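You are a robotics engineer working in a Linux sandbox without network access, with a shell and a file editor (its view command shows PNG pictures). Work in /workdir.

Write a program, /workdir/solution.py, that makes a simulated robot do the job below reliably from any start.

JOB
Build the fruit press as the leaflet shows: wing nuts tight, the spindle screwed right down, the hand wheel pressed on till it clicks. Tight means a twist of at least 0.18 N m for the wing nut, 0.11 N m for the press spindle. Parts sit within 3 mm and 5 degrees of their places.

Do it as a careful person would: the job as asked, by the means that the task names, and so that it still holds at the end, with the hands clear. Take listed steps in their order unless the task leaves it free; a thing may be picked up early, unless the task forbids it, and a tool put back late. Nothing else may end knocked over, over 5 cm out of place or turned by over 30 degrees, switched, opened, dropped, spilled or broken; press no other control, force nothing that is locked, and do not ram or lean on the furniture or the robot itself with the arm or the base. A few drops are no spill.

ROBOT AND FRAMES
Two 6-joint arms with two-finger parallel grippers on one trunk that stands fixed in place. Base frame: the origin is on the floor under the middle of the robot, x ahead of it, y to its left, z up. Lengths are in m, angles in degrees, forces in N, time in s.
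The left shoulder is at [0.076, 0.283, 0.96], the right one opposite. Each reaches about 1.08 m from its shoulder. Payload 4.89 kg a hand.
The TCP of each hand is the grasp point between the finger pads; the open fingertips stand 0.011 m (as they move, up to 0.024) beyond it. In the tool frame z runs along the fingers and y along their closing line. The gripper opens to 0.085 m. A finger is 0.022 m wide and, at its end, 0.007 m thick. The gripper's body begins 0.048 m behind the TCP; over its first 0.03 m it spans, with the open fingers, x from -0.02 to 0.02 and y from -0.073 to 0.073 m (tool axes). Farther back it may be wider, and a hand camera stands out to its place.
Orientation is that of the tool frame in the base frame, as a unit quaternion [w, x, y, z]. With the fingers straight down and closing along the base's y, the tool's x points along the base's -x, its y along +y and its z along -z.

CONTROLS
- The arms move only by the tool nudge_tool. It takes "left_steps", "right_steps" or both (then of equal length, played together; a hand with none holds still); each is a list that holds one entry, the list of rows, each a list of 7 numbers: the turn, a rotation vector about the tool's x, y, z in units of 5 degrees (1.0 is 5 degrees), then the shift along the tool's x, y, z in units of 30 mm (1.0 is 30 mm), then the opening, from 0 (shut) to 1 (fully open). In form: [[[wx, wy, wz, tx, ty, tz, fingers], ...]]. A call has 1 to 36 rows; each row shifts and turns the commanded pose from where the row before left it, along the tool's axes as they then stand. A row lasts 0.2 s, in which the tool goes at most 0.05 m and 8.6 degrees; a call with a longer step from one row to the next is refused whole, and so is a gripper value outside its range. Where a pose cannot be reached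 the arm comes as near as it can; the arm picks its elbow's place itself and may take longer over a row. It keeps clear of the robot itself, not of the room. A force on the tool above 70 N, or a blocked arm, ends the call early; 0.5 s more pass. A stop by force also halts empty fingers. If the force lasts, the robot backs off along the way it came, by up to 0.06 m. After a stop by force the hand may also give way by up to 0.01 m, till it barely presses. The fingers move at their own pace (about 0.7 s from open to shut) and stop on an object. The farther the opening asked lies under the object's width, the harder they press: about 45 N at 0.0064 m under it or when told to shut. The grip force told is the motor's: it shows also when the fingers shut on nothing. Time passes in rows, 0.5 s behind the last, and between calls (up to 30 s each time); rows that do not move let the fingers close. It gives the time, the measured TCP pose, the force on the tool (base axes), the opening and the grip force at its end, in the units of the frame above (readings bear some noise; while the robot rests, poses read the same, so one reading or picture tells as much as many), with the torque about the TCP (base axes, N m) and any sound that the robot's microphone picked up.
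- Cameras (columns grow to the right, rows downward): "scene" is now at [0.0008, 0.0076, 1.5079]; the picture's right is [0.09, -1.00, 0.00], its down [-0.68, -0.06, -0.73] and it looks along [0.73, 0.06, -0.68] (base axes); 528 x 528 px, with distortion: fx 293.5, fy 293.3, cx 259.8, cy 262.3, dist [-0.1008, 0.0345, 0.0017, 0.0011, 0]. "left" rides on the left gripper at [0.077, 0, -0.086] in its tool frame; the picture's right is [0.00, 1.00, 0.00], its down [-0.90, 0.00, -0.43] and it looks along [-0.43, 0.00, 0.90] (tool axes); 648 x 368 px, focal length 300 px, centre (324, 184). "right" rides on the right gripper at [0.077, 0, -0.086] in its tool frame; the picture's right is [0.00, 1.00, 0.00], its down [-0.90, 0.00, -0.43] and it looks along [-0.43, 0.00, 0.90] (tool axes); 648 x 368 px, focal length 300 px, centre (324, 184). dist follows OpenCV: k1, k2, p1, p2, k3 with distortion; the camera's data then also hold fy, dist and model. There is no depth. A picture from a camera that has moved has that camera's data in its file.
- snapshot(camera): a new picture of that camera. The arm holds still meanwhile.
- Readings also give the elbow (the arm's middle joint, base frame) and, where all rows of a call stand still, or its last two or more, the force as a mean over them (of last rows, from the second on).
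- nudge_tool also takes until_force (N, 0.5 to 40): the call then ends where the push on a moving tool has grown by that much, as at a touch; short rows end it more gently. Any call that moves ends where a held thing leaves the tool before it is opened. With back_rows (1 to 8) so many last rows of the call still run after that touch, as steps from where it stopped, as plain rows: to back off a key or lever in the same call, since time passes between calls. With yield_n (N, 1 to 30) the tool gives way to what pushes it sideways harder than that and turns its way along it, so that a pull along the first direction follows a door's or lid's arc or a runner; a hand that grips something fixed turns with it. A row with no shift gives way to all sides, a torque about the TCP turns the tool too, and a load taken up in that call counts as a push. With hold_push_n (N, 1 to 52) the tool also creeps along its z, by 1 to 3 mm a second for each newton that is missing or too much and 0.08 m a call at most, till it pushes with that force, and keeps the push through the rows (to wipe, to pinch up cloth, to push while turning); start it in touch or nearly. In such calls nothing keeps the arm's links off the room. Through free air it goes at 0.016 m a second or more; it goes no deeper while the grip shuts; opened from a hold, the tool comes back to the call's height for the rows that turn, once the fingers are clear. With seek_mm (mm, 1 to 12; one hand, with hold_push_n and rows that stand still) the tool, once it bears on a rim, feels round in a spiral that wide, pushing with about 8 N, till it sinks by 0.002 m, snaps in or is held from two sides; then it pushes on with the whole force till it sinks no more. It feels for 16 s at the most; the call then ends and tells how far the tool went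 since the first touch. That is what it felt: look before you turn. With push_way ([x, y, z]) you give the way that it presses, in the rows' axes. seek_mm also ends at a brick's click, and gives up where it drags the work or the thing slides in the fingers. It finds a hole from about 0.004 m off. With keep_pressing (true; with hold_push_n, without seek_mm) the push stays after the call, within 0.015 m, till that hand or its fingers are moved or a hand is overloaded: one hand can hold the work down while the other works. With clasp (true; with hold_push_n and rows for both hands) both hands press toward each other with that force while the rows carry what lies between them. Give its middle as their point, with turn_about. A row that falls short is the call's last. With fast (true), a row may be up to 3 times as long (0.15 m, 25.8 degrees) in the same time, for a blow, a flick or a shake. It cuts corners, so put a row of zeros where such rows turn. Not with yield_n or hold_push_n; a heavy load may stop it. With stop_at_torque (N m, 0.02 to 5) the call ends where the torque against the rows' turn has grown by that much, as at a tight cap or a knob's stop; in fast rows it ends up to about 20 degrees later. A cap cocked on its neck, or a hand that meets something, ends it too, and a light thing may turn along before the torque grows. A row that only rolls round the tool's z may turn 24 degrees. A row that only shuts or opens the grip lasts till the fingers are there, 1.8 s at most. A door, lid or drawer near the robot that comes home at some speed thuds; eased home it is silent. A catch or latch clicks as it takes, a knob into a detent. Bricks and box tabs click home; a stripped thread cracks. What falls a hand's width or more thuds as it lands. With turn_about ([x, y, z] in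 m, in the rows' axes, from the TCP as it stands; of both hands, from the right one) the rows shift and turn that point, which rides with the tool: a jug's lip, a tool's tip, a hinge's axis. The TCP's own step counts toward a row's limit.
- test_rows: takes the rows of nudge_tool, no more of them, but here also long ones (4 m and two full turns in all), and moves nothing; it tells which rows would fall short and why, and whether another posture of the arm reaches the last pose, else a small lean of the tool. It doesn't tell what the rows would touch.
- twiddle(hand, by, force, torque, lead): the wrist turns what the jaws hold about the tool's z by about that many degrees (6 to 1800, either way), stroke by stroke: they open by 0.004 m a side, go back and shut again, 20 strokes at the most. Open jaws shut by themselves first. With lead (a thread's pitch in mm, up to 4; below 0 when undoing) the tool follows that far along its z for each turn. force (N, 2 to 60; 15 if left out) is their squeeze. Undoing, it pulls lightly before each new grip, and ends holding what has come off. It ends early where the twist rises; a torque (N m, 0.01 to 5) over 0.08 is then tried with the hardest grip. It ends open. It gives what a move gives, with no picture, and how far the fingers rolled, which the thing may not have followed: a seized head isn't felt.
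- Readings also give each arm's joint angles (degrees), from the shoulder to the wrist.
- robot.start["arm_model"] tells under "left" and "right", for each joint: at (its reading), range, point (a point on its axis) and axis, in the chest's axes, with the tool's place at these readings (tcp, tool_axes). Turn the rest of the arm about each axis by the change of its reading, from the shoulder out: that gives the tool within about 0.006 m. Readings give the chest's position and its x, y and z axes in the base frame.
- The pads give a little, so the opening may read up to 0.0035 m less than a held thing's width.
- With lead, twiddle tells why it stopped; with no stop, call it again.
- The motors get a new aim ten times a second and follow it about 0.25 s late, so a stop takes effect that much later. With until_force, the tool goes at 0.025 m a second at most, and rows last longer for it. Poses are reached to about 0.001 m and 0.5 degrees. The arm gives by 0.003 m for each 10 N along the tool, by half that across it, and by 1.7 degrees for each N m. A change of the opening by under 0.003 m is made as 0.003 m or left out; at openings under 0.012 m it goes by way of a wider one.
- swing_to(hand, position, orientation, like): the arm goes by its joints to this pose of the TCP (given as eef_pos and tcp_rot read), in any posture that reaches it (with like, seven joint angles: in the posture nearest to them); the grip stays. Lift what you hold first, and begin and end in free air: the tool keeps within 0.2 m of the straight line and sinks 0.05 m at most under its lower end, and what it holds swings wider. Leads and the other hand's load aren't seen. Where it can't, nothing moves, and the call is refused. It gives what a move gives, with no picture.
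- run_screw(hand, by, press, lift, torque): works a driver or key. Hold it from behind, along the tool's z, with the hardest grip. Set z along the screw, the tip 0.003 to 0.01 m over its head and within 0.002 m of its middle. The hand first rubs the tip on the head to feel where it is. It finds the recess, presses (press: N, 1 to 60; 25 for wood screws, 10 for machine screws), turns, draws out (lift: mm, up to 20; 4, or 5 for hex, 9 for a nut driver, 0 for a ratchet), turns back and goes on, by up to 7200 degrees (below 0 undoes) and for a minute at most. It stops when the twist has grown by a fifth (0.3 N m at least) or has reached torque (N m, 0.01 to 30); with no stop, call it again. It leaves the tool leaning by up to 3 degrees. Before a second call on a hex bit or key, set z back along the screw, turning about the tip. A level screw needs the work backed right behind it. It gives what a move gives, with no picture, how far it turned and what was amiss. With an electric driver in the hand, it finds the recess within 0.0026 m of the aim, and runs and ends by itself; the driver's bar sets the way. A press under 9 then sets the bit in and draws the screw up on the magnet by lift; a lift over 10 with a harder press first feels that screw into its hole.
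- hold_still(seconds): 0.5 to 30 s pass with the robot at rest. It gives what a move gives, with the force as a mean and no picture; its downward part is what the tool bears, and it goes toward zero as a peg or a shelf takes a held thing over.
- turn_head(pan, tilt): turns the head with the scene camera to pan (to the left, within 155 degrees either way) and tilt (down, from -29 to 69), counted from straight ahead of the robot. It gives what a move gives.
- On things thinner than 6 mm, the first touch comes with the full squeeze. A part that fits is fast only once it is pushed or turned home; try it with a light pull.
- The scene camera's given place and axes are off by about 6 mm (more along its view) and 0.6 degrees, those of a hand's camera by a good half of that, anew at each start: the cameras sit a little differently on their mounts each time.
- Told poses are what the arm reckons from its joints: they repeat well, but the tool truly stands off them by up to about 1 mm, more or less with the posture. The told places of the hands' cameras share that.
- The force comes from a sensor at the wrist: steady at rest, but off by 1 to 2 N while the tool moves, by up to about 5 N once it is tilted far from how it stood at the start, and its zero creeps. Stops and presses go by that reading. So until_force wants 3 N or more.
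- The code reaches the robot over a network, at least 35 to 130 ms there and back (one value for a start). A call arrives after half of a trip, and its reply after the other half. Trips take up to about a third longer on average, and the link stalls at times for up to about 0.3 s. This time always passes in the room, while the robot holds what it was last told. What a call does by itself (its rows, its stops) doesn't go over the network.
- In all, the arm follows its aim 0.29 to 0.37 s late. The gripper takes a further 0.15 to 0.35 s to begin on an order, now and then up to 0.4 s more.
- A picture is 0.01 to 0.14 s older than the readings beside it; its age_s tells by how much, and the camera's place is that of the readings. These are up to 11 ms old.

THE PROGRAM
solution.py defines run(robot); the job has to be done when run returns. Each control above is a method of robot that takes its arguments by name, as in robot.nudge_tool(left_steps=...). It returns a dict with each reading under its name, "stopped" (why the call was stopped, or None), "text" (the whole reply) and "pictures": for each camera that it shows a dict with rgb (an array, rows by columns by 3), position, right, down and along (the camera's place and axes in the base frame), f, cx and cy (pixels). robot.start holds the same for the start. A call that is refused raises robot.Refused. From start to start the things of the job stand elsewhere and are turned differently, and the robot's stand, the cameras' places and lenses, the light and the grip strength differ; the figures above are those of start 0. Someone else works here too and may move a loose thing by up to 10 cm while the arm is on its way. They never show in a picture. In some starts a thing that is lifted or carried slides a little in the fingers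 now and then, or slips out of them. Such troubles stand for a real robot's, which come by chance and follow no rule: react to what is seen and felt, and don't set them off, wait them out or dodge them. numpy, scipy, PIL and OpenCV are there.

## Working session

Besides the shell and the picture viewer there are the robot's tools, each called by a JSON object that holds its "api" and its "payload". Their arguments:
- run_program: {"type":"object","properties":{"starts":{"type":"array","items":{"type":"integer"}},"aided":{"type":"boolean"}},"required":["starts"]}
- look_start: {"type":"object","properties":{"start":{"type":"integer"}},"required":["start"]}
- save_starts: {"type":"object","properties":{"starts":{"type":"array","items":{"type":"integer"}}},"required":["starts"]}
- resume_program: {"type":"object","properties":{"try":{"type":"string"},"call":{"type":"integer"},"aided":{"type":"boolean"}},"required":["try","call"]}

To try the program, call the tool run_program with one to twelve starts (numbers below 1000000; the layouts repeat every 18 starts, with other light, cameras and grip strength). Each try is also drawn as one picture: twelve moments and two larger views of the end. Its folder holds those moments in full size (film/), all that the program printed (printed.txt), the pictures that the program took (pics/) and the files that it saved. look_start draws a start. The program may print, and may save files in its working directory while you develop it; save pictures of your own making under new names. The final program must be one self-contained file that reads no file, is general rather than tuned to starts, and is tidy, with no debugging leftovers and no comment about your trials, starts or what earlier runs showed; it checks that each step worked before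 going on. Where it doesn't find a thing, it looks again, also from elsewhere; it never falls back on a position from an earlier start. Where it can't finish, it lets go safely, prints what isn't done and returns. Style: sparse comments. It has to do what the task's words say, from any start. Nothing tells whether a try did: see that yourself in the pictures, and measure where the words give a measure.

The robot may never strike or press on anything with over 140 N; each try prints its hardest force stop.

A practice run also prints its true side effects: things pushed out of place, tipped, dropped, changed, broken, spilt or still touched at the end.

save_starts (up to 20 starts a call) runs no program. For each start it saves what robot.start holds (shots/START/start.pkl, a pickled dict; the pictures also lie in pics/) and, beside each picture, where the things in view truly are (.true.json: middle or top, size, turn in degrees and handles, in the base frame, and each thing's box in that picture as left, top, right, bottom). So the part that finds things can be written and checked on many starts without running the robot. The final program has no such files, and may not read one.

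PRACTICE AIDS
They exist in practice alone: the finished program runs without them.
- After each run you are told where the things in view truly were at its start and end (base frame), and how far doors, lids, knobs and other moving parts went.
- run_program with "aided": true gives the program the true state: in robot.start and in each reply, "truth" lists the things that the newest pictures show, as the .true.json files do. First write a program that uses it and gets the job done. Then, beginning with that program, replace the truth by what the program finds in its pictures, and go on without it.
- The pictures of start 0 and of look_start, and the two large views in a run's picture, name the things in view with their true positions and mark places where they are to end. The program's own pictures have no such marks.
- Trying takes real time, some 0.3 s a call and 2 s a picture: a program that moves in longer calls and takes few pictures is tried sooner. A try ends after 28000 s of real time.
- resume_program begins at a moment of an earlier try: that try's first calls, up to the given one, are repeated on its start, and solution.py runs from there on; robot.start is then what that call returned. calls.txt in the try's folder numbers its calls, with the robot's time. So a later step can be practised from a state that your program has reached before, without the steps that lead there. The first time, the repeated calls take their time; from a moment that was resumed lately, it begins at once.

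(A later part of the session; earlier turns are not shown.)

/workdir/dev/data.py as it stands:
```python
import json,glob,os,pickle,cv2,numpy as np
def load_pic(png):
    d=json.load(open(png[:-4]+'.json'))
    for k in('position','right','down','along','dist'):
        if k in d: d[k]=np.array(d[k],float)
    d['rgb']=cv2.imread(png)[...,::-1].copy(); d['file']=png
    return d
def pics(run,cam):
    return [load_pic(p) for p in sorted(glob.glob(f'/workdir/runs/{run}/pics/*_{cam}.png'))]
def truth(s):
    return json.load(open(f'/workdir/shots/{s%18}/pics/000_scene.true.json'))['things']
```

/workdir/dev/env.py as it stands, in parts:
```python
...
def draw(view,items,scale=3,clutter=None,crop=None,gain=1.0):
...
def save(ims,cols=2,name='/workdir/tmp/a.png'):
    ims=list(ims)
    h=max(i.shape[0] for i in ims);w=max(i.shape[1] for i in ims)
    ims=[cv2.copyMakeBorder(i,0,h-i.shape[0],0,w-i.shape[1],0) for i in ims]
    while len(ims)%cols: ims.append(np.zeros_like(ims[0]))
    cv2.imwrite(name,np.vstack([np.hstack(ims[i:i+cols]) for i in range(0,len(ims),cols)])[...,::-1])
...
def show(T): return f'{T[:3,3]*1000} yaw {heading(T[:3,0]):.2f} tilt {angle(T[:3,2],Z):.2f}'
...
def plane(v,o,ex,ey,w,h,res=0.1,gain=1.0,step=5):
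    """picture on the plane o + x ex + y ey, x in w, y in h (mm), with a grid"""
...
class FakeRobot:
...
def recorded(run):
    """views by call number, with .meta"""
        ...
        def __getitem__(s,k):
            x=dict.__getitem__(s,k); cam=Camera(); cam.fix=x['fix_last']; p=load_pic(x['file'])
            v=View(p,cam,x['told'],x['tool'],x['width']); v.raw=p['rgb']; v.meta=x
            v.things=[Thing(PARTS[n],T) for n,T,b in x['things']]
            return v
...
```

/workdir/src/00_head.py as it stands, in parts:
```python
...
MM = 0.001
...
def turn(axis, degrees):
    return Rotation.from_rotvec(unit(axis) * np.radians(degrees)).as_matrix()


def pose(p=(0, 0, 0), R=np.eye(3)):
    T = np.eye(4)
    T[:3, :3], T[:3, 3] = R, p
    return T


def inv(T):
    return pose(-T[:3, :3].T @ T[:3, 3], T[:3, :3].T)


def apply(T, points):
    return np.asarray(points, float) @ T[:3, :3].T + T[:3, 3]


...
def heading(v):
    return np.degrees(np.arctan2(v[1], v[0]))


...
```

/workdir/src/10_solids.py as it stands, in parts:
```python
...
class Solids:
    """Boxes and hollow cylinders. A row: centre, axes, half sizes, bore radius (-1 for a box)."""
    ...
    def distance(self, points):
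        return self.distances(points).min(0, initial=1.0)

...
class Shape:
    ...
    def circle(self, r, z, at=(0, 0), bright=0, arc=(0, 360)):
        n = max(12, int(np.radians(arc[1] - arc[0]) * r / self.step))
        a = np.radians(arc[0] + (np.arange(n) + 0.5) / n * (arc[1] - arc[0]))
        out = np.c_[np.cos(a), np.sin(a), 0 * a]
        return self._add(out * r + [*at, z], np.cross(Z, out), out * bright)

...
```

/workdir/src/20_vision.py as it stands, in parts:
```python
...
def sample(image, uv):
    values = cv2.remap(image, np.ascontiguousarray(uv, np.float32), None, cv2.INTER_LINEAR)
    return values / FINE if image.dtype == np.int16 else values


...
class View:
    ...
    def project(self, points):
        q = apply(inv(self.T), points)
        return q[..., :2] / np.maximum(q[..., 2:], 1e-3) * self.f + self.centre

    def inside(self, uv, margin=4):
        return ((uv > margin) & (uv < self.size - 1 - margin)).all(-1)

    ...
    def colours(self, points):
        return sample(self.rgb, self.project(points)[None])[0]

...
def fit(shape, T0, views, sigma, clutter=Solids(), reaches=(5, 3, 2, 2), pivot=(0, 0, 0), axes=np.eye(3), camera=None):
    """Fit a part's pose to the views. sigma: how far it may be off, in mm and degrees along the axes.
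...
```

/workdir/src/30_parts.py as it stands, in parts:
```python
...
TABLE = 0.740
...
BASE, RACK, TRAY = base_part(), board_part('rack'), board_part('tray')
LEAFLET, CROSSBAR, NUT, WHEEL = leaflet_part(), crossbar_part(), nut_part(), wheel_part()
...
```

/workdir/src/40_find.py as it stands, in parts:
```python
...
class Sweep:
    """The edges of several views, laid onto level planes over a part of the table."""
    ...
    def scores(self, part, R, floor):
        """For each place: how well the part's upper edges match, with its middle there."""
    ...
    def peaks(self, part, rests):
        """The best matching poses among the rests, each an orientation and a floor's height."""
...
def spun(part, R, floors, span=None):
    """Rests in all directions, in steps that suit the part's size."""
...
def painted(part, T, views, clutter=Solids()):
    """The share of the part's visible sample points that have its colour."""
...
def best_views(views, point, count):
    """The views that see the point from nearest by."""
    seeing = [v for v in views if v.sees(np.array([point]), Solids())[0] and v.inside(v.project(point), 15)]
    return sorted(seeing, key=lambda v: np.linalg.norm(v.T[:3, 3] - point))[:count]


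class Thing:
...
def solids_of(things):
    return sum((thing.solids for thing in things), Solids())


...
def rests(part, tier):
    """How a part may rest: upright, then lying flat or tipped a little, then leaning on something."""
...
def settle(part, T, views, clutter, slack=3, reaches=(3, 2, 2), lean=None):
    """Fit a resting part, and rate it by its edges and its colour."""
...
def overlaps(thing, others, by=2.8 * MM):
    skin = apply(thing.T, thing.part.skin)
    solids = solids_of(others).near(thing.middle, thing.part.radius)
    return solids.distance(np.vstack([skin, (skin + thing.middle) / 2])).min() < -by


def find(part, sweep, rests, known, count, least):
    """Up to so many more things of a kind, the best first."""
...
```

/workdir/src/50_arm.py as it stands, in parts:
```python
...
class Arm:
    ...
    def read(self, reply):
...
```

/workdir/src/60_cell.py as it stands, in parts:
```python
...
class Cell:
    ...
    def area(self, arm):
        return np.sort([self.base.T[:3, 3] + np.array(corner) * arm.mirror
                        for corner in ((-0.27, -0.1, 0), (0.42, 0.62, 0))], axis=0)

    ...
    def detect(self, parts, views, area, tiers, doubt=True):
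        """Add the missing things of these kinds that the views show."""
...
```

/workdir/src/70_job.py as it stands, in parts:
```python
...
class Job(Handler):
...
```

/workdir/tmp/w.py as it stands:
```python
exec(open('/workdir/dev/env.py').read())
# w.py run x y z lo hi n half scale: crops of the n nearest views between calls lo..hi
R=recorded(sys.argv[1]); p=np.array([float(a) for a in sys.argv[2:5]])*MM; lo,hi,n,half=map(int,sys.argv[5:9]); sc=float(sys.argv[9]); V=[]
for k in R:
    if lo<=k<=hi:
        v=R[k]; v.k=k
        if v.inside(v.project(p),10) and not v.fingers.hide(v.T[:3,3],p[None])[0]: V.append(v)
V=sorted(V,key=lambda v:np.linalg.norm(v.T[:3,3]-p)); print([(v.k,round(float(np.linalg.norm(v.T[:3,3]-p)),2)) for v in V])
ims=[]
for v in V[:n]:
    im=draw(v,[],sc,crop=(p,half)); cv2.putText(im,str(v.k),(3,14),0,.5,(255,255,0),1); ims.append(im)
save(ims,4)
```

View /workdir/tmp/a.png

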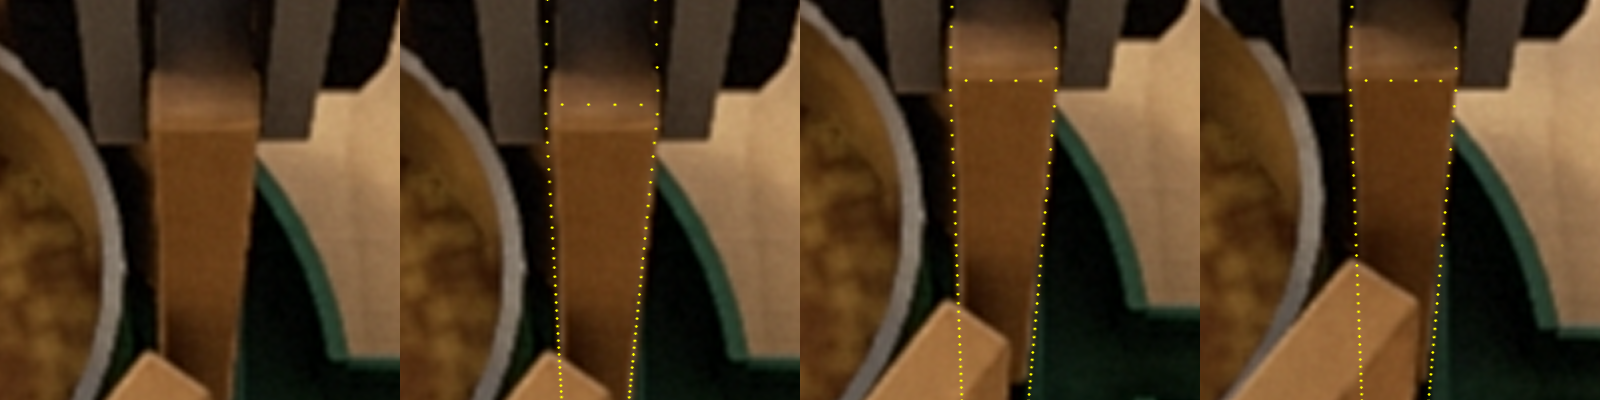

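```bash
cd /workdir; cat > tmp/c8.py <<'E'
exec(open('/workdir/dev/env.py').read())
R=recorded('022_start8'); V=[R[k] for k in R if dict.__getitem__(R,k)['side']=='right']; print(len(V))
T=pose([0.934,-0.139,0.762])
f=settle(CROSSBAR,T,V,Solids(),4,(7,5,3,2,2)); print(show(f.T),f.score,painted(CROSSBAR,f.T,V))
vs=best_views(V,f.top,4)
for v in vs: print(v.colours(apply(f.T,CROSSBAR.paint)).tolist())
save([draw(v,[(CROSSBAR.shape,f.T)],1) for v in vs[:2]],2)
E
python tmp/c8.py; head -7 runs/022_start8/log.txt | cut -c1-150
```

```text
17
[ 933.9969 -138.7519  762.2932] yaw -0.24 tilt 0.15 0.7305224540745248 0.8833333333333333
[[49, 72, 51], [54, 78, 56], [56, 82, 59], [58, 79, 55], [59, 83, 60], [56, 80, 56]]
[[47, 71, 54], [45, 72, 53], [41, 72, 50], [37, 67, 43], [39, 70, 45], [42, 69, 45]]
[[72, 91, 69], [66, 89, 66], [57, 86, 60], [40, 68, 42], [45, 76, 49], [48, 76, 50]]
[[54, 81, 58], [58, 87, 62], [54, 88, 61], [61, 86, 60], [0, 0, 0], [0, 0, 0]]
11 #6 base [821.1 171.8 741.2] y-0.2 t0.3 0.7674231143934747
46 #15    trim right [-0.43  0.32 -0.91] [ 0.04  0.34 -0.  ]
50 #18 calib right [822.7 170.2 739.9] y0.0 t0.0 0.80 [3.11 2.34 5.85] [ 0.38 -0.07 -0.18]
54 #19    trim right [-0.24  0.77  1.16] [-0.05 -0.32  0.16]
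93 #37    trim right [ 1.15 -0.63 -0.04] [-0.11 -0.01  0.22]
100 #41    trim right [ 1.03 -0.05  0.2 ] [-0.13  0.19  0.03]
100 #42   found 0 tray [824.1 -138.6 739.1] y-0.2 t0.3 0.46
```

View /workdir/tmp/a.png

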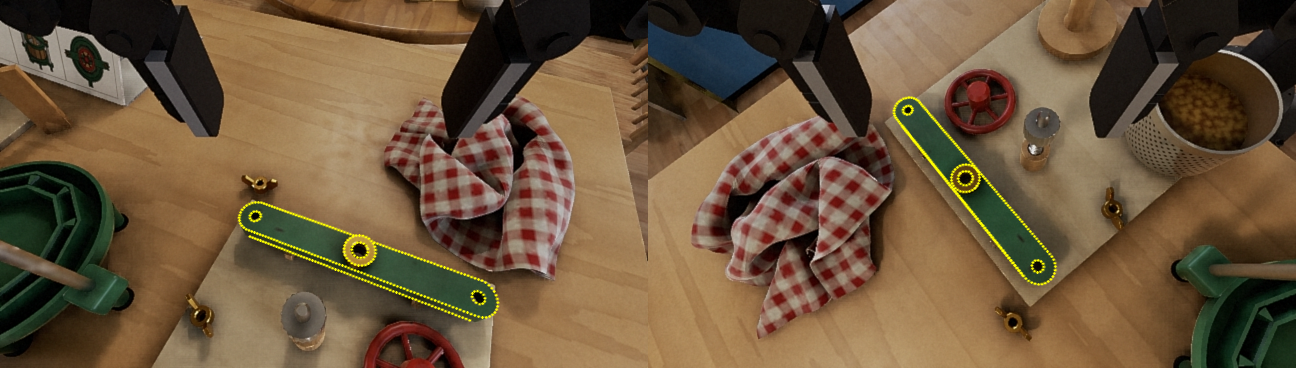

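```bash
cd /workdir; cat > tmp/b.py <<'E'
exec(open('/workdir/dev/env.py').read())
R=recorded('022_start8'); st=None
V=[R[k] for k in R if dict.__getitem__(R,k)['side']=='right']
B=pose([0.8227,0.1702,0.7399])
ims=[]
for v in V:
    eye=apply(inv(B),v.T[:3,3]); el=np.degrees(np.arctan2(eye[2],np.hypot(*eye[:2])))
    if v.inside(v.project(B[:3,3]),40): print(round(el),round(heading(eye)),np.linalg.norm(eye).round(2)); ims.append((el,v))
ims=[plane(v,B[:3,3],X,Y,(-130,130),(-140,140),0.5,1.3,10) for el,v in sorted(ims,key=lambda e:e[0])[:4]]
save(ims,2)
E
python tmp/b.py
```

```text
65 -144 0.34
61 -111 0.37
83 -41 0.34
86 96 0.35
67 173 0.36
77 -35 0.36
54 -144 0.38
41 -122 0.47
45 -89 0.44
63 -99 0.35
```

View /workdir/tmp/a.png

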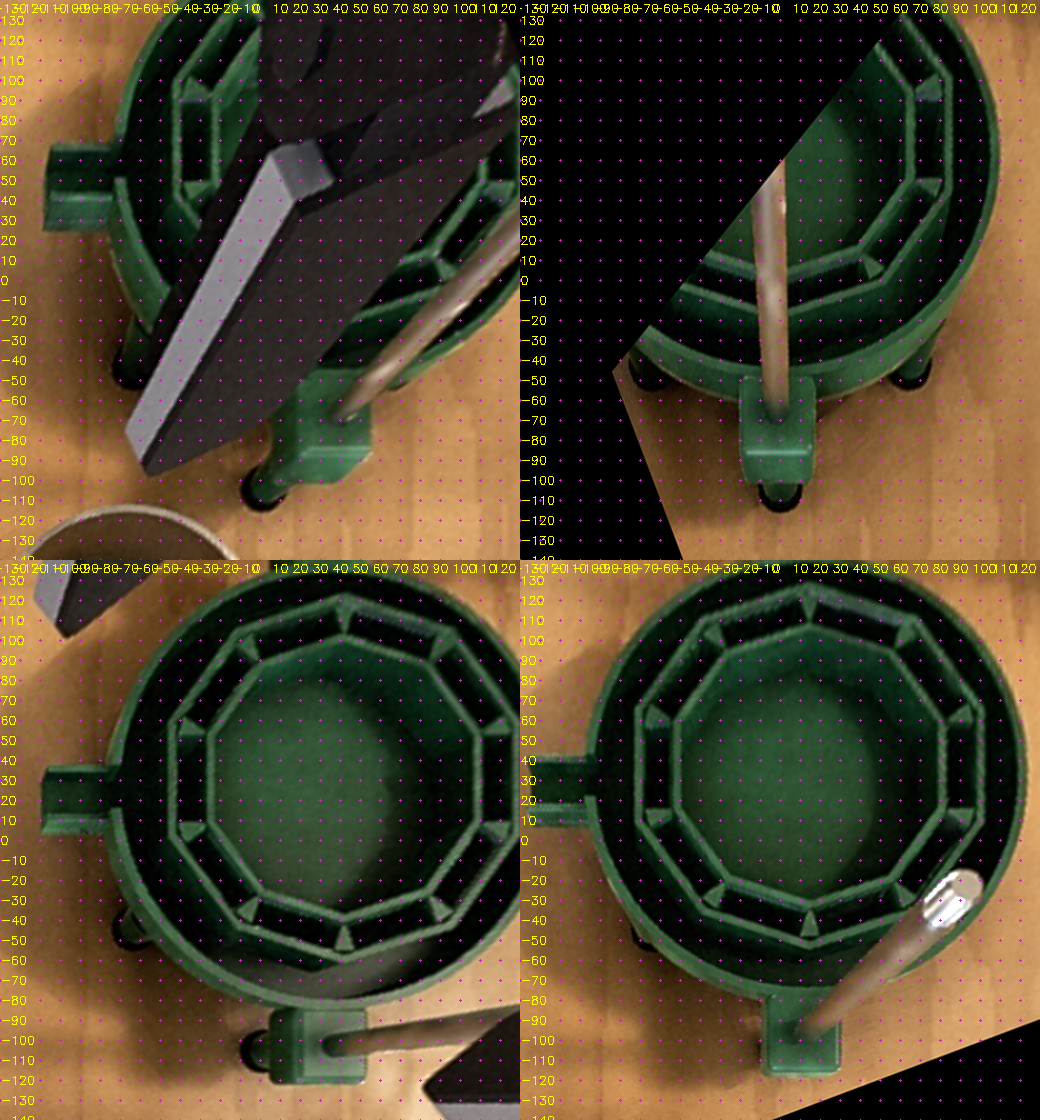

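```bash
cd /workdir; cat > tmp/mos.py <<'E'
exec(open('/workdir/dev/env.py').read())
def mosaic(V,o,res=2.0,z=TABLE):
    xs=np.arange(500,-350,-res); ys=np.arange(400,-1100,-res)
    P=np.dstack([o[0]+xs[:,None]*MM+0*ys,o[1]+ys[None]*MM+0*xs[:,None],np.full((len(xs),len(ys)),z)])
    L=[]
    for v in V:
        uv=v.project(P); im=sample(v.raw,uv).astype('f2'); ok=v.inside(uv)&(sample(v.ridges,uv)[...,3]>.9)&(apply(inv(v.T),P)[...,2]>.05)
        im[~ok]=np.nan; L.append(im)
    im=np.nan_to_num(np.nanmedian(np.array(L,'f4'),0)).astype('u1')
    for x in range(-300,500,100): cv2.putText(im,str(x),(0,int((500-x)/res)+4),0,.35,(0,255,255),1)
    for y in range(-1000,400,100): cv2.putText(im,str(y),(int((400-y)/res)-10,10),0,.35,(0,255,255),1)
    for x in range(-300,500,100):
        for y in range(-1000,400,100): cv2.circle(im,(int((400-y)/res),int((500-x)/res)),1,(0,0,255),-1)
    return im
import warnings; warnings.simplefilter('ignore')
ims=[]
for run in ('022_start6','022_start12'):
    R=recorded(run); d=pickle.load(open(f'/workdir/runs/{run}/state_survey.pkl','rb'))
    rack=[T for n,T,b,s in d['things'] if n=='rack'][0]
    print([(n,(T[:2,3]-rack[:2,3]).round(3)) for n,T,b,s in d['things'] if n in('tray','leaflet','base')])
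    ims.append(mosaic([R[k] for k in R if k<=d['call']][:50],rack[:3,3]))
save(ims,1)
E
python tmp/mos.py
```

```text
[('base', array([-0.009, -0.313])), ('tray', array([-0.016, -0.599]))]
[('base', array([-0.016, -0.297])), ('tray', array([-0.042, -0.629]))]
```

View /workdir/tmp/a.png

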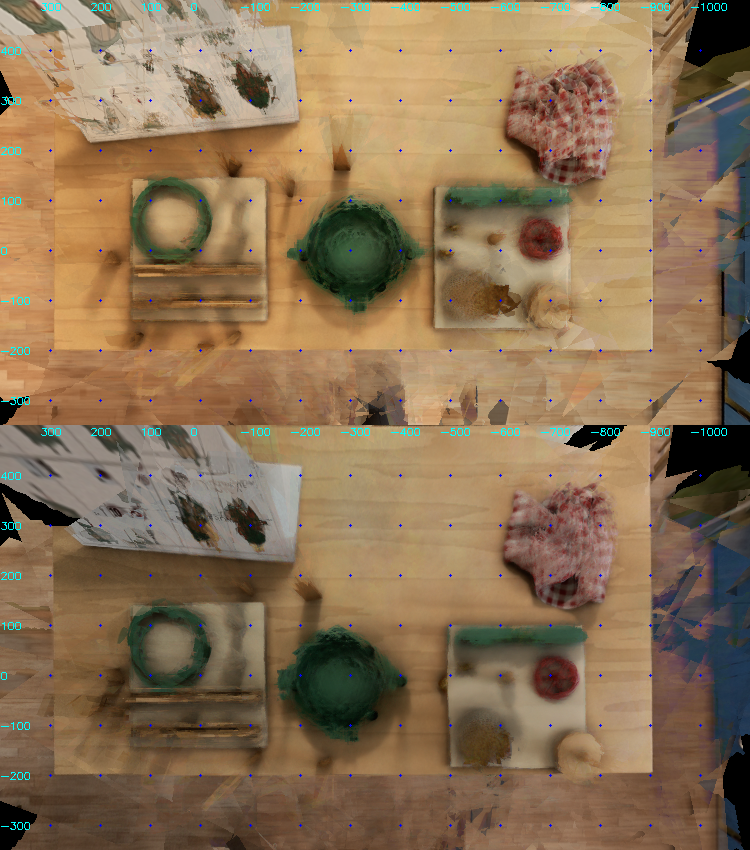

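```bash
cd /workdir; python tmp/w.py 022_start9 820 -45 748 20 1400 12 26 6 | cut -c1-300; grep -c leaflet runs/022_start*/log.txt; grep -h leaflet runs/01*/log.txt | head -5
```

```text
[(189, 0.26), (114, 0.27), (186, 0.27), (194, 0.28), (225, 0.28), (119, 0.28), (687, 0.29), (112, 0.29), (510, 0.29), (538, 0.3), (882, 0.3), (230, 0.3), (1197, 0.3), (1036, 0.3), (712, 0.3), (223, 0.3), (1351, 0.3), (506, 0.3), (1100, 0.3), (946, 0.3), (792, 0.3), (1261, 0.3), (690, 0.3), (1014, 0.
runs/022_start12/log.txt:0
runs/022_start6/log.txt:0
runs/022_start8/log.txt:0
runs/022_start9/log.txt:4
199 #79   found 0 leaflet [1083.9 488.2 743.6] y11.7 t1.5 0.51
197 #79   found 0 leaflet [1084.4 437.4 739.6] y5.4 t0.9 0.61
365 #138 {'leaflet': 1}
248 #95 {'leaflet': 1}
203 #79 {'leaflet': 1}
```

View /workdir/tmp/a.png

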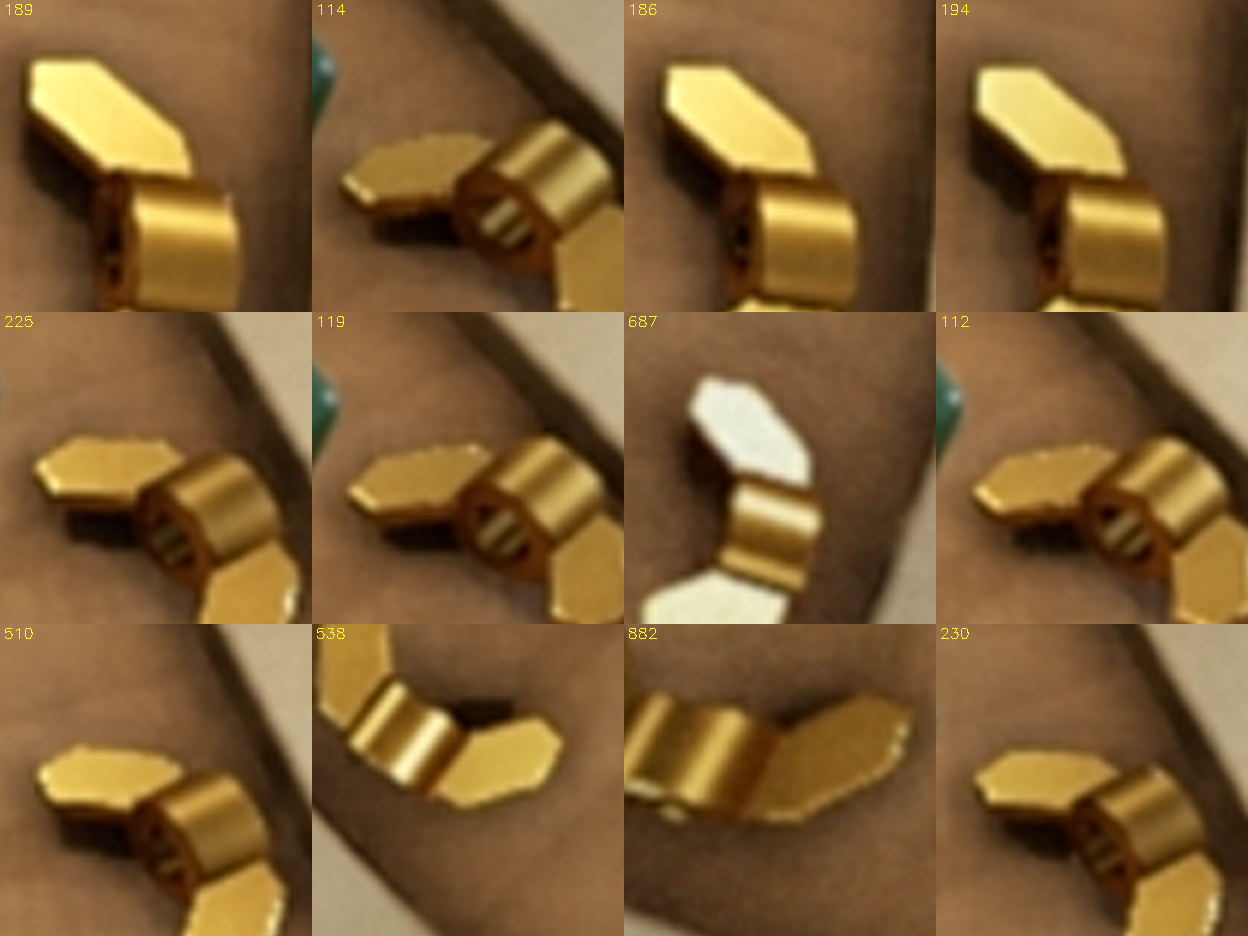

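```bash
cd /workdir; cat > tmp/n.py <<'E'
exec(open('/workdir/dev/env.py').read())
R=recorded('022_start9'); V=[R[k] for k in (189,114,225,687,510,538,882,1197,1036,712,1100,946,792)]
luck=np.random.default_rng(0); best=[]
for k in range(150):
    Rm=turn(Z,luck.uniform(0,360))@turn(X,90)@turn(Z,luck.choice([-17,17]))
    c=np.array([.808,-.04,.75])+luck.normal(0,.003,3)*[1,1,0]
    T=pose(c-Rm@NUT.middle,Rm); f=fit(NUT.shape,T,V[:7],(4,4,2,15,15,20),Solids(),(9,6,4,3,2),NUT.middle); best.append(f)
best.sort(key=lambda f:-f.score)
for f in best[:4]: print(show(f.T),f.score,f.T[2,:3])
T=best[0].T; pickle.dump(T,open('tmp/nutT.pkl','wb'))
k=1 if T[2,1]>0 else -1
save([plane(v,apply(T,[0,k*2*MM,0]),T[:3,0],T[:3,2],(-30,30),(-8,28),0.1,1,2) for v in (V[0],V[3],V[5],V[6])]+[draw(v,[(NUT.shape,T)],6,crop=(apply(T,NUT.middle),36)) for v in (V[1],V[6])],2)
E
python tmp/n.py
```

```text
[810.0856 -53.4572 748.2794] yaw -171.29 tilt 90.65 0.5342461359787761 [ 0.2968  0.9549 -0.0113]
[810.1104 -53.4387 748.3022] yaw -171.19 tilt 90.72 0.5326641819082657 [ 0.296   0.9551 -0.0125]
[810.1024 -53.4421 748.2872] yaw -171.20 tilt 90.65 0.5325734863977285 [ 0.2962  0.955  -0.0114]
[810.1039 -53.4348 748.3385] yaw -171.20 tilt 90.79 0.5325583116560881 [ 0.298   0.9545 -0.0138]
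```

View /workdir/tmp/a.png

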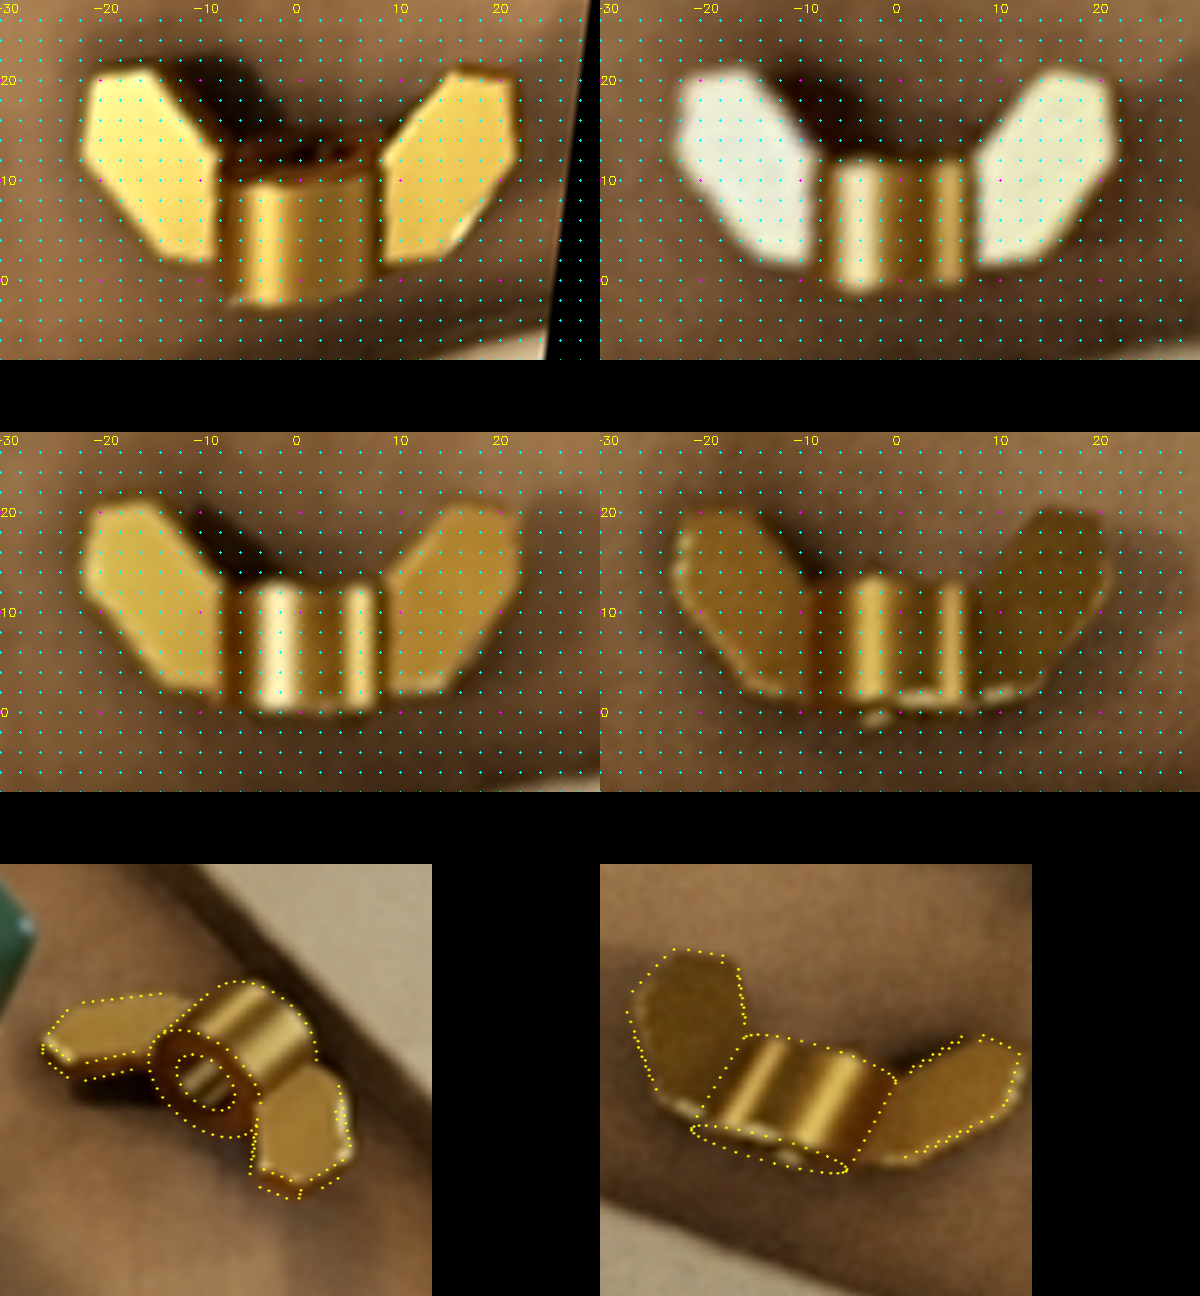

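```bash
cd /workdir; cat > tmp/d.py <<'E'
exec(open('/workdir/dev/env.py').read())
def scanviews(run,side,lo=0):
    R=recorded(run); ks=[k for k in R if dict.__getitem__(R,k)['side']==side and k>lo]
    if side=='left' and not lo: ks=ks[3:]
    return [R[k] for k in ks[:17 if not lo else 12]]
for run in ('022_start6','022_start12'):
    V=scanviews(run,'left'); d=pickle.load(open(f'/workdir/runs/{run}/state_survey.pkl','rb'))
    B=[T for n,T,b,s in d['things'] if n=='base'][0][:3,3]
    sw=Sweep(V,B+[-.27,-.1,0],B+[.42,.62,0])
    for g in itertools.islice(sw.peaks(LEAFLET,spun(LEAFLET,np.eye(3),[TABLE],(-25,25))),3):
        f=settle(LEAFLET,g.T,V,Solids()); f2=settle(LEAFLET,g.T,V,Solids(),4,(7,5,3,2,2),1)
        print(run,show(g.T),f'{f.score:.2f} {f2.score:.2f}',painted(LEAFLET,f2.T,V))
V=scanviews('022_start8','right'); B=np.array([.8227,.1702,.74])
sw=Sweep(V,B+[-.27,-.62,0],B+[.42,.1,0]); tray=Thing(TRAY,pose([.8241,-.1386,.7391]))
for g in itertools.islice(sw.peaks(CROSSBAR,rests(CROSSBAR,0)),4): print(show(g.T),overlaps(g,[tray],4.5*MM),settle(CROSSBAR,g.T,V,Solids()).score)
E
python tmp/d.py; ls runs | cut -d_ -f1 | uniq -c | tr '\n' ' '
```

```text
022_start6 [642.8206 417.8464 813.8635] yaw 0.73 tilt 0.00 0.11 0.11 0.6181818181818182
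022_start6 [642.8206 441.5964 813.8635] yaw 0.73 tilt 0.00 0.11 0.12 0.5094339622641509
022_start6 [642.8206 392.8464 813.8635] yaw 0.73 tilt 0.00 0.10 0.13 0.6140350877192983
022_start12 [636.7213 428.6986 813.8635] yaw 0.73 tilt 0.00 0.14 0.14 0.6458333333333334
022_start12 [636.7213 456.1986 813.8635] yaw 0.73 tilt 0.00 0.14 0.15 0.6590909090909091
022_start12 [635.4713 541.1986 813.8635] yaw 0.73 tilt 0.00 0.17 0.17 0.6716417910447762
[ 933.95 -138.55  762.  ] yaw 0.00 tilt 0.00 False 0.7305364832362383
[ 932.7  -243.55  762.  ] yaw 1.39 tilt 0.00 False 0.18282692177843288
[1020.2 -329.8  762. ] yaw 108.09 tilt 0.00 False 0.027194886251511476
[1041.45 -349.8   762.  ] yaw 90.08 tilt 0.00 False 0.028010190920785643
      1 002       1 003      12 004       1 005       1 006       1 007       1 008       1 009       1 010       2 011       3 012       1 013       1 014       1 015       1 016       1 017       1 018       1 019       1 020      12 021       4 022 
```

```bash
cd /workdir; cat > tmp/d2.py <<'E'
exec(open('/workdir/tmp/d.py').read().split('for run in')[0])
V=scanviews('022_start8','right'); B=np.array([.8227,.1702,.74])
sw=Sweep(V,B+[-.27,-.62,0],B+[.42,.1,0]); base=Thing(BASE,pose(B))
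tray=find(TRAY,sw,spun(TRAY,np.eye(3),[TABLE],(-25,25)),[base],1,.28)[0]; print(show(tray.T),tray.score)
for g in itertools.islice(sw.peaks(CROSSBAR,rests(CROSSBAR,0)),2): print(show(g.T),overlaps(g,[tray,base],4.5*MM),settle(CROSSBAR,g.T,V,solids_of([tray,base])).score)
print([(show(t.T),t.score) for t in find(CROSSBAR,sw,rests(CROSSBAR,0),[base,tray],1,.46)])
g=settle(CROSSBAR,pose([.934,-.1386,.762]),V,Solids()); print(solids_of([tray]).distance(apply(g.T,CROSSBAR.skin)).min())
E
python tmp/d2.py; python - <<'E'
import pickle
f=open('/workdir/runs/022_start8/views.pkl','rb')
while True:
    try: x=pickle.load(f)
    except EOFError: break
print([(n,T[:3,3].round(3)) for n,T,b in x['things']])
E
grep -n "found" runs/022_start8/log.txt | cut -c1-90
```

```text
[ 824.1239 -138.6159  739.1116] yaw -0.20 tilt 0.28 0.4649135956592992
[ 933.95 -138.55  762.  ] yaw 0.00 tilt 0.00 False 0.7305364832362383
[ 932.7  -243.55  762.  ] yaw 1.39 tilt 0.00 False 0.18282692177843288
[('[ 933.9969 -138.7515  762.2932] yaw -0.24 tilt 0.15', np.float64(0.7305364832362383))]
0.0005776229701137539
[('base', array([0.823, 0.17 , 0.74 ]))]
7:100 #42   found 0 tray [824.1 -138.6 739.1] y-0.2 t0.3 0.46
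8:100 #42   found 0 strainer [724.7 -42.5 750.0] y0.0 t0.2 0.70
9:100 #42   found 0 plate [706.6 -212.9 750.1] y-0.0 t0.4 0.55
10:100 #42   found 0 hand wheel [858.8 -213.5 750.6] y0.0 t0.3 0.65
11:100 #42   found 0 spindle [860.3 -118.5 750.1] y0.0 t0.7 0.59
12:100 #42   found 0 wing nut [836.7 -24.2 750.3] y59.9 t0.8 0.60
13:100 #42   found 0 wing nut [986.8 -3.5 740.5] y102.0 t0.7 0.59
```

```bash
cd /workdir; cat > tmp/d2.py <<'E'
exec(open('/workdir/tmp/d.py').read().split('for run in')[0])
V=scanviews('022_start8','right'); base=V[-1].things[0]; B=base.T[:3,3]
sw=Sweep(V,B+[-.27,-.62,0],B+[.42,.1,0])
tray=find(TRAY,sw,spun(TRAY,np.eye(3),[TABLE],(-25,25)),[base],1,.28)[0]; print(show(tray.T),tray.score)
for g in itertools.islice(sw.peaks(CROSSBAR,rests(CROSSBAR,0)),2): print(show(g.T),overlaps(g,[tray,base],4.5*MM),settle(CROSSBAR,g.T,V,solids_of([tray,base])).score)
print([(show(t.T),t.score) for t in find(CROSSBAR,sw,rests(CROSSBAR,0),[base,tray],1,.46)])
c=Job(FakeRobot(8)); c.base=base; c.things=[base]
def log(*a): print(*a)
c.detect([TRAY,CROSSBAR],V,c.area(c.right),[0],False)
E
python tmp/d2.py
```

```text
[ 824.1236 -138.6163  739.1115] yaw -0.20 tilt 0.28 0.4649949009151693
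[ 936.4295 -242.2675  762.    ] yaw 178.77 tilt 0.00 False 0.0756519648748371
[1020.1795 -329.7675  762.    ] yaw 108.09 tilt 0.00 False 0.027498755256284868
[]
  found 0 tray [ 824.1236 -138.6163  739.1115] yaw -0.20 tilt 0.28 0.46
```

```bash
cd /workdir; cat >> tmp/d2.py <<'E'
for lv in (780,790,762.5): p=sw.plane(lv); print(lv,np.isnan(p).sum(),np.abs(p).max())
s,l=sw.scores(CROSSBAR,np.eye(3),.762); j,i=np.unravel_index(s.argmax(),s.shape); print(s.max(),sw.lo+np.array([i,j])*sw.res,l)
R=rests(CROSSBAR,0); M=[sw.scores(CROSSBAR,*r)[0][j-6:j+7,i-6:i+7].max() for r in R]; k=np.argsort(M)[::-1][:4]; print([(M[q],heading(R[q][0][:,0]),R[q][1]) for q in k])
E
python tmp/d2.py | tail -5
```

```text
780 0 46.641342
790 0 4.6033974
762.5 0 7.9989724
0.6644067 [ 0.9364 -0.2473] 0.762
[(np.float32(0.81990504), np.float64(178.76596891880175), 0.762), (np.float32(0.81519276), np.float64(1.3857827047969127), 0.762), (np.float32(0.7891011), np.float64(177.38018621400482), 0.762), (np.float32(0.7723556), np.float64(175.9944035092079), 0.762)]
```

```bash
cd /workdir; for s in 6 9 12; do echo == $s; grep -A1 "  hold" runs/022_start$s/log.txt | grep -v '^--' | paste - - | awk '{d=$8-$7; if (d>0.06 || /tilt [1-9]/) print}' | sed 's/  */ /g; s/\[ /[/g' | cut -d' ' -f1,7,8,16- | cut -c1-130; done; grep -h "locate" runs/022_start{6,9,12}/log.txt | sed 's/  */ /g; s/\[ /[/g' | awk '{print $4,$5,$6,$7,$8,$9,$10,$11}' | sort | awk '{printf "%s; ", $0}' | cut -c1-2200
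```

```text
== 6
334 0.83 0.89 [2.81 -0.02 1.48] [0.03 2.14 0.09]	334 #133 true-est [-0.5 -0.8 -0.4] tilt 0 vs 0.3
424 0.80 0.87 0.07] [-1.13 -0.09 2.17] [0.06 0.86 0.01]	424 #169 true-est [-0.5 -0.4 0.3] tilt 0 vs 0.5
828 0.85 0.91 [-0.86 -0.05 2.76] [0.06 0.66 -0.14]	828 #345 true-est [-0.2 -0.6 -0.1] tilt 0 vs 0.1
915 0.83 0.87 [-0.39 0.24 1.58] [-0.1 0.49 -0.02]	915 #382 true-est [0.1 -0.1 -0.5] tilt 1 vs 0.6
918 0.84 0.88 [-0.35 -0.01 2.02] [-0.03 0.57 -0.02]	918 #385 true-est [-0.2 -0.7 0.5] tilt 1 vs 0.2
960 0.73 0.83 [5.23 0.03 3.77] [-0.08 4.54 -0. ]	960 #401 true-est [1. -2. 3.4] tilt 0 vs 4.2
964 0.77 0.88 [-6.99 -0.07 0.27] [0.01 -3.82 0.06]	964 #405 true-est [-0.9 0.9 4.8] tilt 4 vs 3.3
1006 0.79 0.89 [-0.9 -0.24 1.85] [0.14 1.57 -0.1 ]	1006 #422 true-est [-2.7 0.4 1.7] tilt 0 vs 1.4
1042 0.67 0.91 [-0.3 -0.1 7.33] [0.16 0.82 -0.04]	1042 #438 true-est [-0.3 -1.2 2.4] tilt 0 vs 0.8
1045 0.89 0.89 [-0.09 0.02 0.18] [0.01 0.08 -0. ]	1045 #441 true-est [-0.8 -1.2 2.6] tilt 1 vs 0.2
== 9
352 0.82 0.91 [6.26 0.09 4.96] [-0.17 4.71 0.05]	352 #129 true-est [0.2 1.1 1.3] tilt 0 vs 0.1
398 0.85 0.90 [-0.7 -0.55 1.46] [0.13 0.68 -0.08]	398 #148 true-est [-0.1 0.5 0.9] tilt 1 vs 0.8
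495 0.79 0.87 [-0.63 0.02 2.75] [-0.09 0.34 0.04]	495 #189 true-est [0.4 0.8 -1.5] tilt 0 vs 0.6
624 0.78 0.87 ] [-0.64 -0.26 1.41] [0.02 0.47 -0.08]	624 #240 true-est [-0.4 0.5 0.5] tilt 0 vs 0.1
628 0.78 0.85 [-0.42 0.08 1.28] [-0.1 0.63 0.12]	628 #243 true-est [-0.5 1.3 0.4] tilt 0 vs 0.3
715 0.74 0.87 [-0.58 -0.24 1.62] [-0.03 0.62 -0.04]	715 #279 true-est [-0.6 0.4 2.2] tilt 0 vs 0.7
717 0.86 0.88 0.02] [-0.31 -0.15 0.63] [-0.01 0.1 0.05]	717 #281 true-est [-0.2 0.3 1.5] tilt 1 vs 0.3
806 0.74 0.88 [8.18 -0.14 7.68] [-0.12 5.63 0.05]	806 #321 true-est [-0.4 -2.2 5.5] tilt 0 vs 5.9
810 0.84 0.84 [2.14 -0.17 -0.63] [0.08 1.11 0.1 ]	810 #325 true-est [0.3 -2.4 5.8] tilt 6 vs 0.9
827 0.43 0.56 -0.33] [-4.7 -0.48 -6.8 ] [0.18 -2. -0.39]	827 #333 true-est [0.4 -7.3 15.2] tilt 33 vs 1.9
838 0.33 0.43 [-19.34 0.15 1.72] [0.04 -13.94 0.13]	838 #337 true-est [8.9 0.4 18.3] tilt 37 vs 0.3
1160 0.59 0.70 [-0.72 -0.26 2.63] [0.05 -0.54 0.05]	1160 #464 true-est [-0.1 1.2 -0.4] tilt 0 vs 0.9
1163 0.71 0.72 -0.03] [-0.96 0.01 1.37] [-0.01 -3.48 -0.01]	1163 #466 true-est [0.1 1.2 -0.8] tilt 1 vs 0.2
1296 0.77 0.78 [0.71 -0.41 -0.81] [0.13 -0.14 0.06]	1296 #526 true-est [-0.4 0.9 0.4] tilt 1 vs 0.4
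== 12
549 0.80 0.83 [-1.61 -0.11 1.34] [0.06 -0.22 0.07]	549 #212 true-est [-0.2 -0.5 -0.3] tilt 1 vs 0.7
591 0.78 0.86 [-1.12 -0.27 2.28] [0.05 0.54 -0.18]	591 #229 true-est [-0.5 -0.9 0.4] tilt 0 vs 0.4
827 0.75 0.82 [-0.6 0.32 2.13] [-0.21 0.67 0.02]	827 #328 true-est [-0.6 -0.9 -0.3] tilt 0 vs 0.2
925 0.83 0.86 [-0.78 0.2 2.06] [-0.08 0.43 -0.25]	925 #370 true-est [-0.3 -0.4 0.2] tilt 1 vs 0.4
973 0.79 0.81 [-0.56 0.1 1.1 ] [-0.14 0.23 0.04]	973 #392 true-est [0.7 -1. -0.2] tilt 1 vs 0.4
1020 0.64 0.65 0.11] [0.34 -0.34 -0.74] [0.21 -0.28 0.11]	1020 #410 true-est [-0. -0.7 -0. ] tilt 1 vs 0.1
1024 0.65 0.65 [-0.1 -0.04 -0.32] [0.06 -0.37 0.03]	1024 #413 true-est [0.5 0.1 -0.6] tilt 1 vs 0.0
1106 0.76 0.76 ] [-0.92 -0.14 0.24] [0.09 0.13 0. ]	1106 #448 true-est [-0.4 0.1 1.4] tilt 1 vs 0.5
1223 0.70 0.70 -0.01] [0.23 0.1 -0.87] [-0.01 -0.56 -0.09]	1223 #493 true-est [-0. -0.5 0.7] tilt 1 vs 0.4
crossbar 0.66 0.68 | 0.79 0.83 n166 [0.28; crossbar 0.71 0.71 | 0.82 0.82 n168 [0.29; hand wheel 0.63 0.64 | 0.76 0.76 n145; hand wheel 0.72 0.73 | 0.82 0.83 n157; hoop 0.67 0.67 | 0.80 0.80 n283 [-0.09; hoop 0.67 0.67 | 0.82 0.82 n280 [1.2; plate 0.58 0.73 | 0.71 0.77 n115 [0.37; plate 0.67 0.68 | 0.76 0.76 n154 [1.66; spacer tube 0.69 0.69 | 0.76 0.77 n152; spacer tube 0.70 0.72 | 0.77 0.79 n155; spacer tube 0.72 0.73 | 0.83 0.84 n154; spacer tube 0.74 0.75 | 0.87 0.87 n87; spindle 0.36 0.68 | 0.51 0.82 n63 [0.45; spindle 0.57 0.57 | 0.70 0.69 n372 [0.91; stave 0.74 0.75 | 0.81 0.85 n99 [0.08; stave 0.74 0.77 | 0.79 0.86 n98 [0.02; stave 0.74 0.79 | 0.91 0.93 n36 [-0.16; stave 0.78 0.78 | 0.85 0.85 n99 [0.03; stave 0.78 0.79 | 0.84 0.86 n98 [0.31; stave 0.78 0.81 | 0.86 0.88 n99 [-0.02; stave 0.78 0.85 | 0.83 0.90 n98 [0.04; stave 0.79 0.81 | 0.89 0.91 n98 [0.08; stave 0.79 0.83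 | 0.85 0.89 n100 [-0.28; stave 0.81 0.83 | 0.90 0.90 n99 [-0.62; stave 0.81 0.85 | 0.89 0.90 n98 [-0.38; stave 0.81 0.87 | 0.87 0.91 n99 [-0.18; stave 0.82 0.84 | 0.90 0.90 n99 [-0.76; stave 0.83 0.83 | 0.86 0.86 n99 [-0.22; stave 0.84 0.84 | 0.89 0.88 n98 [-0.37; stave 0.84 0.84 | 0.90 0.90 n73 [-0.36; stave 0.84 0.86 | 0.89 0.89 n98 [0.02; stave 0.84 0.90 | 0.93 0.96 n98 [0.21; stave 0.85 0.85 | 0.89 0.89 n99 [0.15; stave 0.85 0.87 | 0.91 0.92 n98 [-0.34; stave 0.85 0.90 | 0.94 0.96 n99 [-0.09; stave 0.85 0.91 | 0.94 0.95 n98 [-0.1; stave 0.86 0.87 | 0.89 0.89 n98 [-0.14; stave 0.87 0.88 | 0.88 0.89 n52 [0.02; stave 0.87 0.90 | 0.92 0.93 n39 [-0.11; stave 0.88 0.89 | 0.92 0.93 n98 [-0.47; stave 0.89 0.90 | 0.92 0.93 n98 [-0.23; stave 0.90 0.90 | 0.92 0.93 n48 [-0.27; stave 0.91 0.92 | 0.96 0.96 n56 [0.19; strainer 0.85 0.85 | 0.93 0.93 n193 [-0.38; strainer 0.88 0.88 | 0.93 0.93 n191 [-0.76; strainer 0.90 0.90 | 0.95 0.95 n193 [-0.24; wing nut 0.50 0.54 | 0.65 0.72 n136; wing nut 0.62 0.64 | 0.78 0.79 n129; wing nut 0.69 0.70 | 0.84 0.83 n126; 
```

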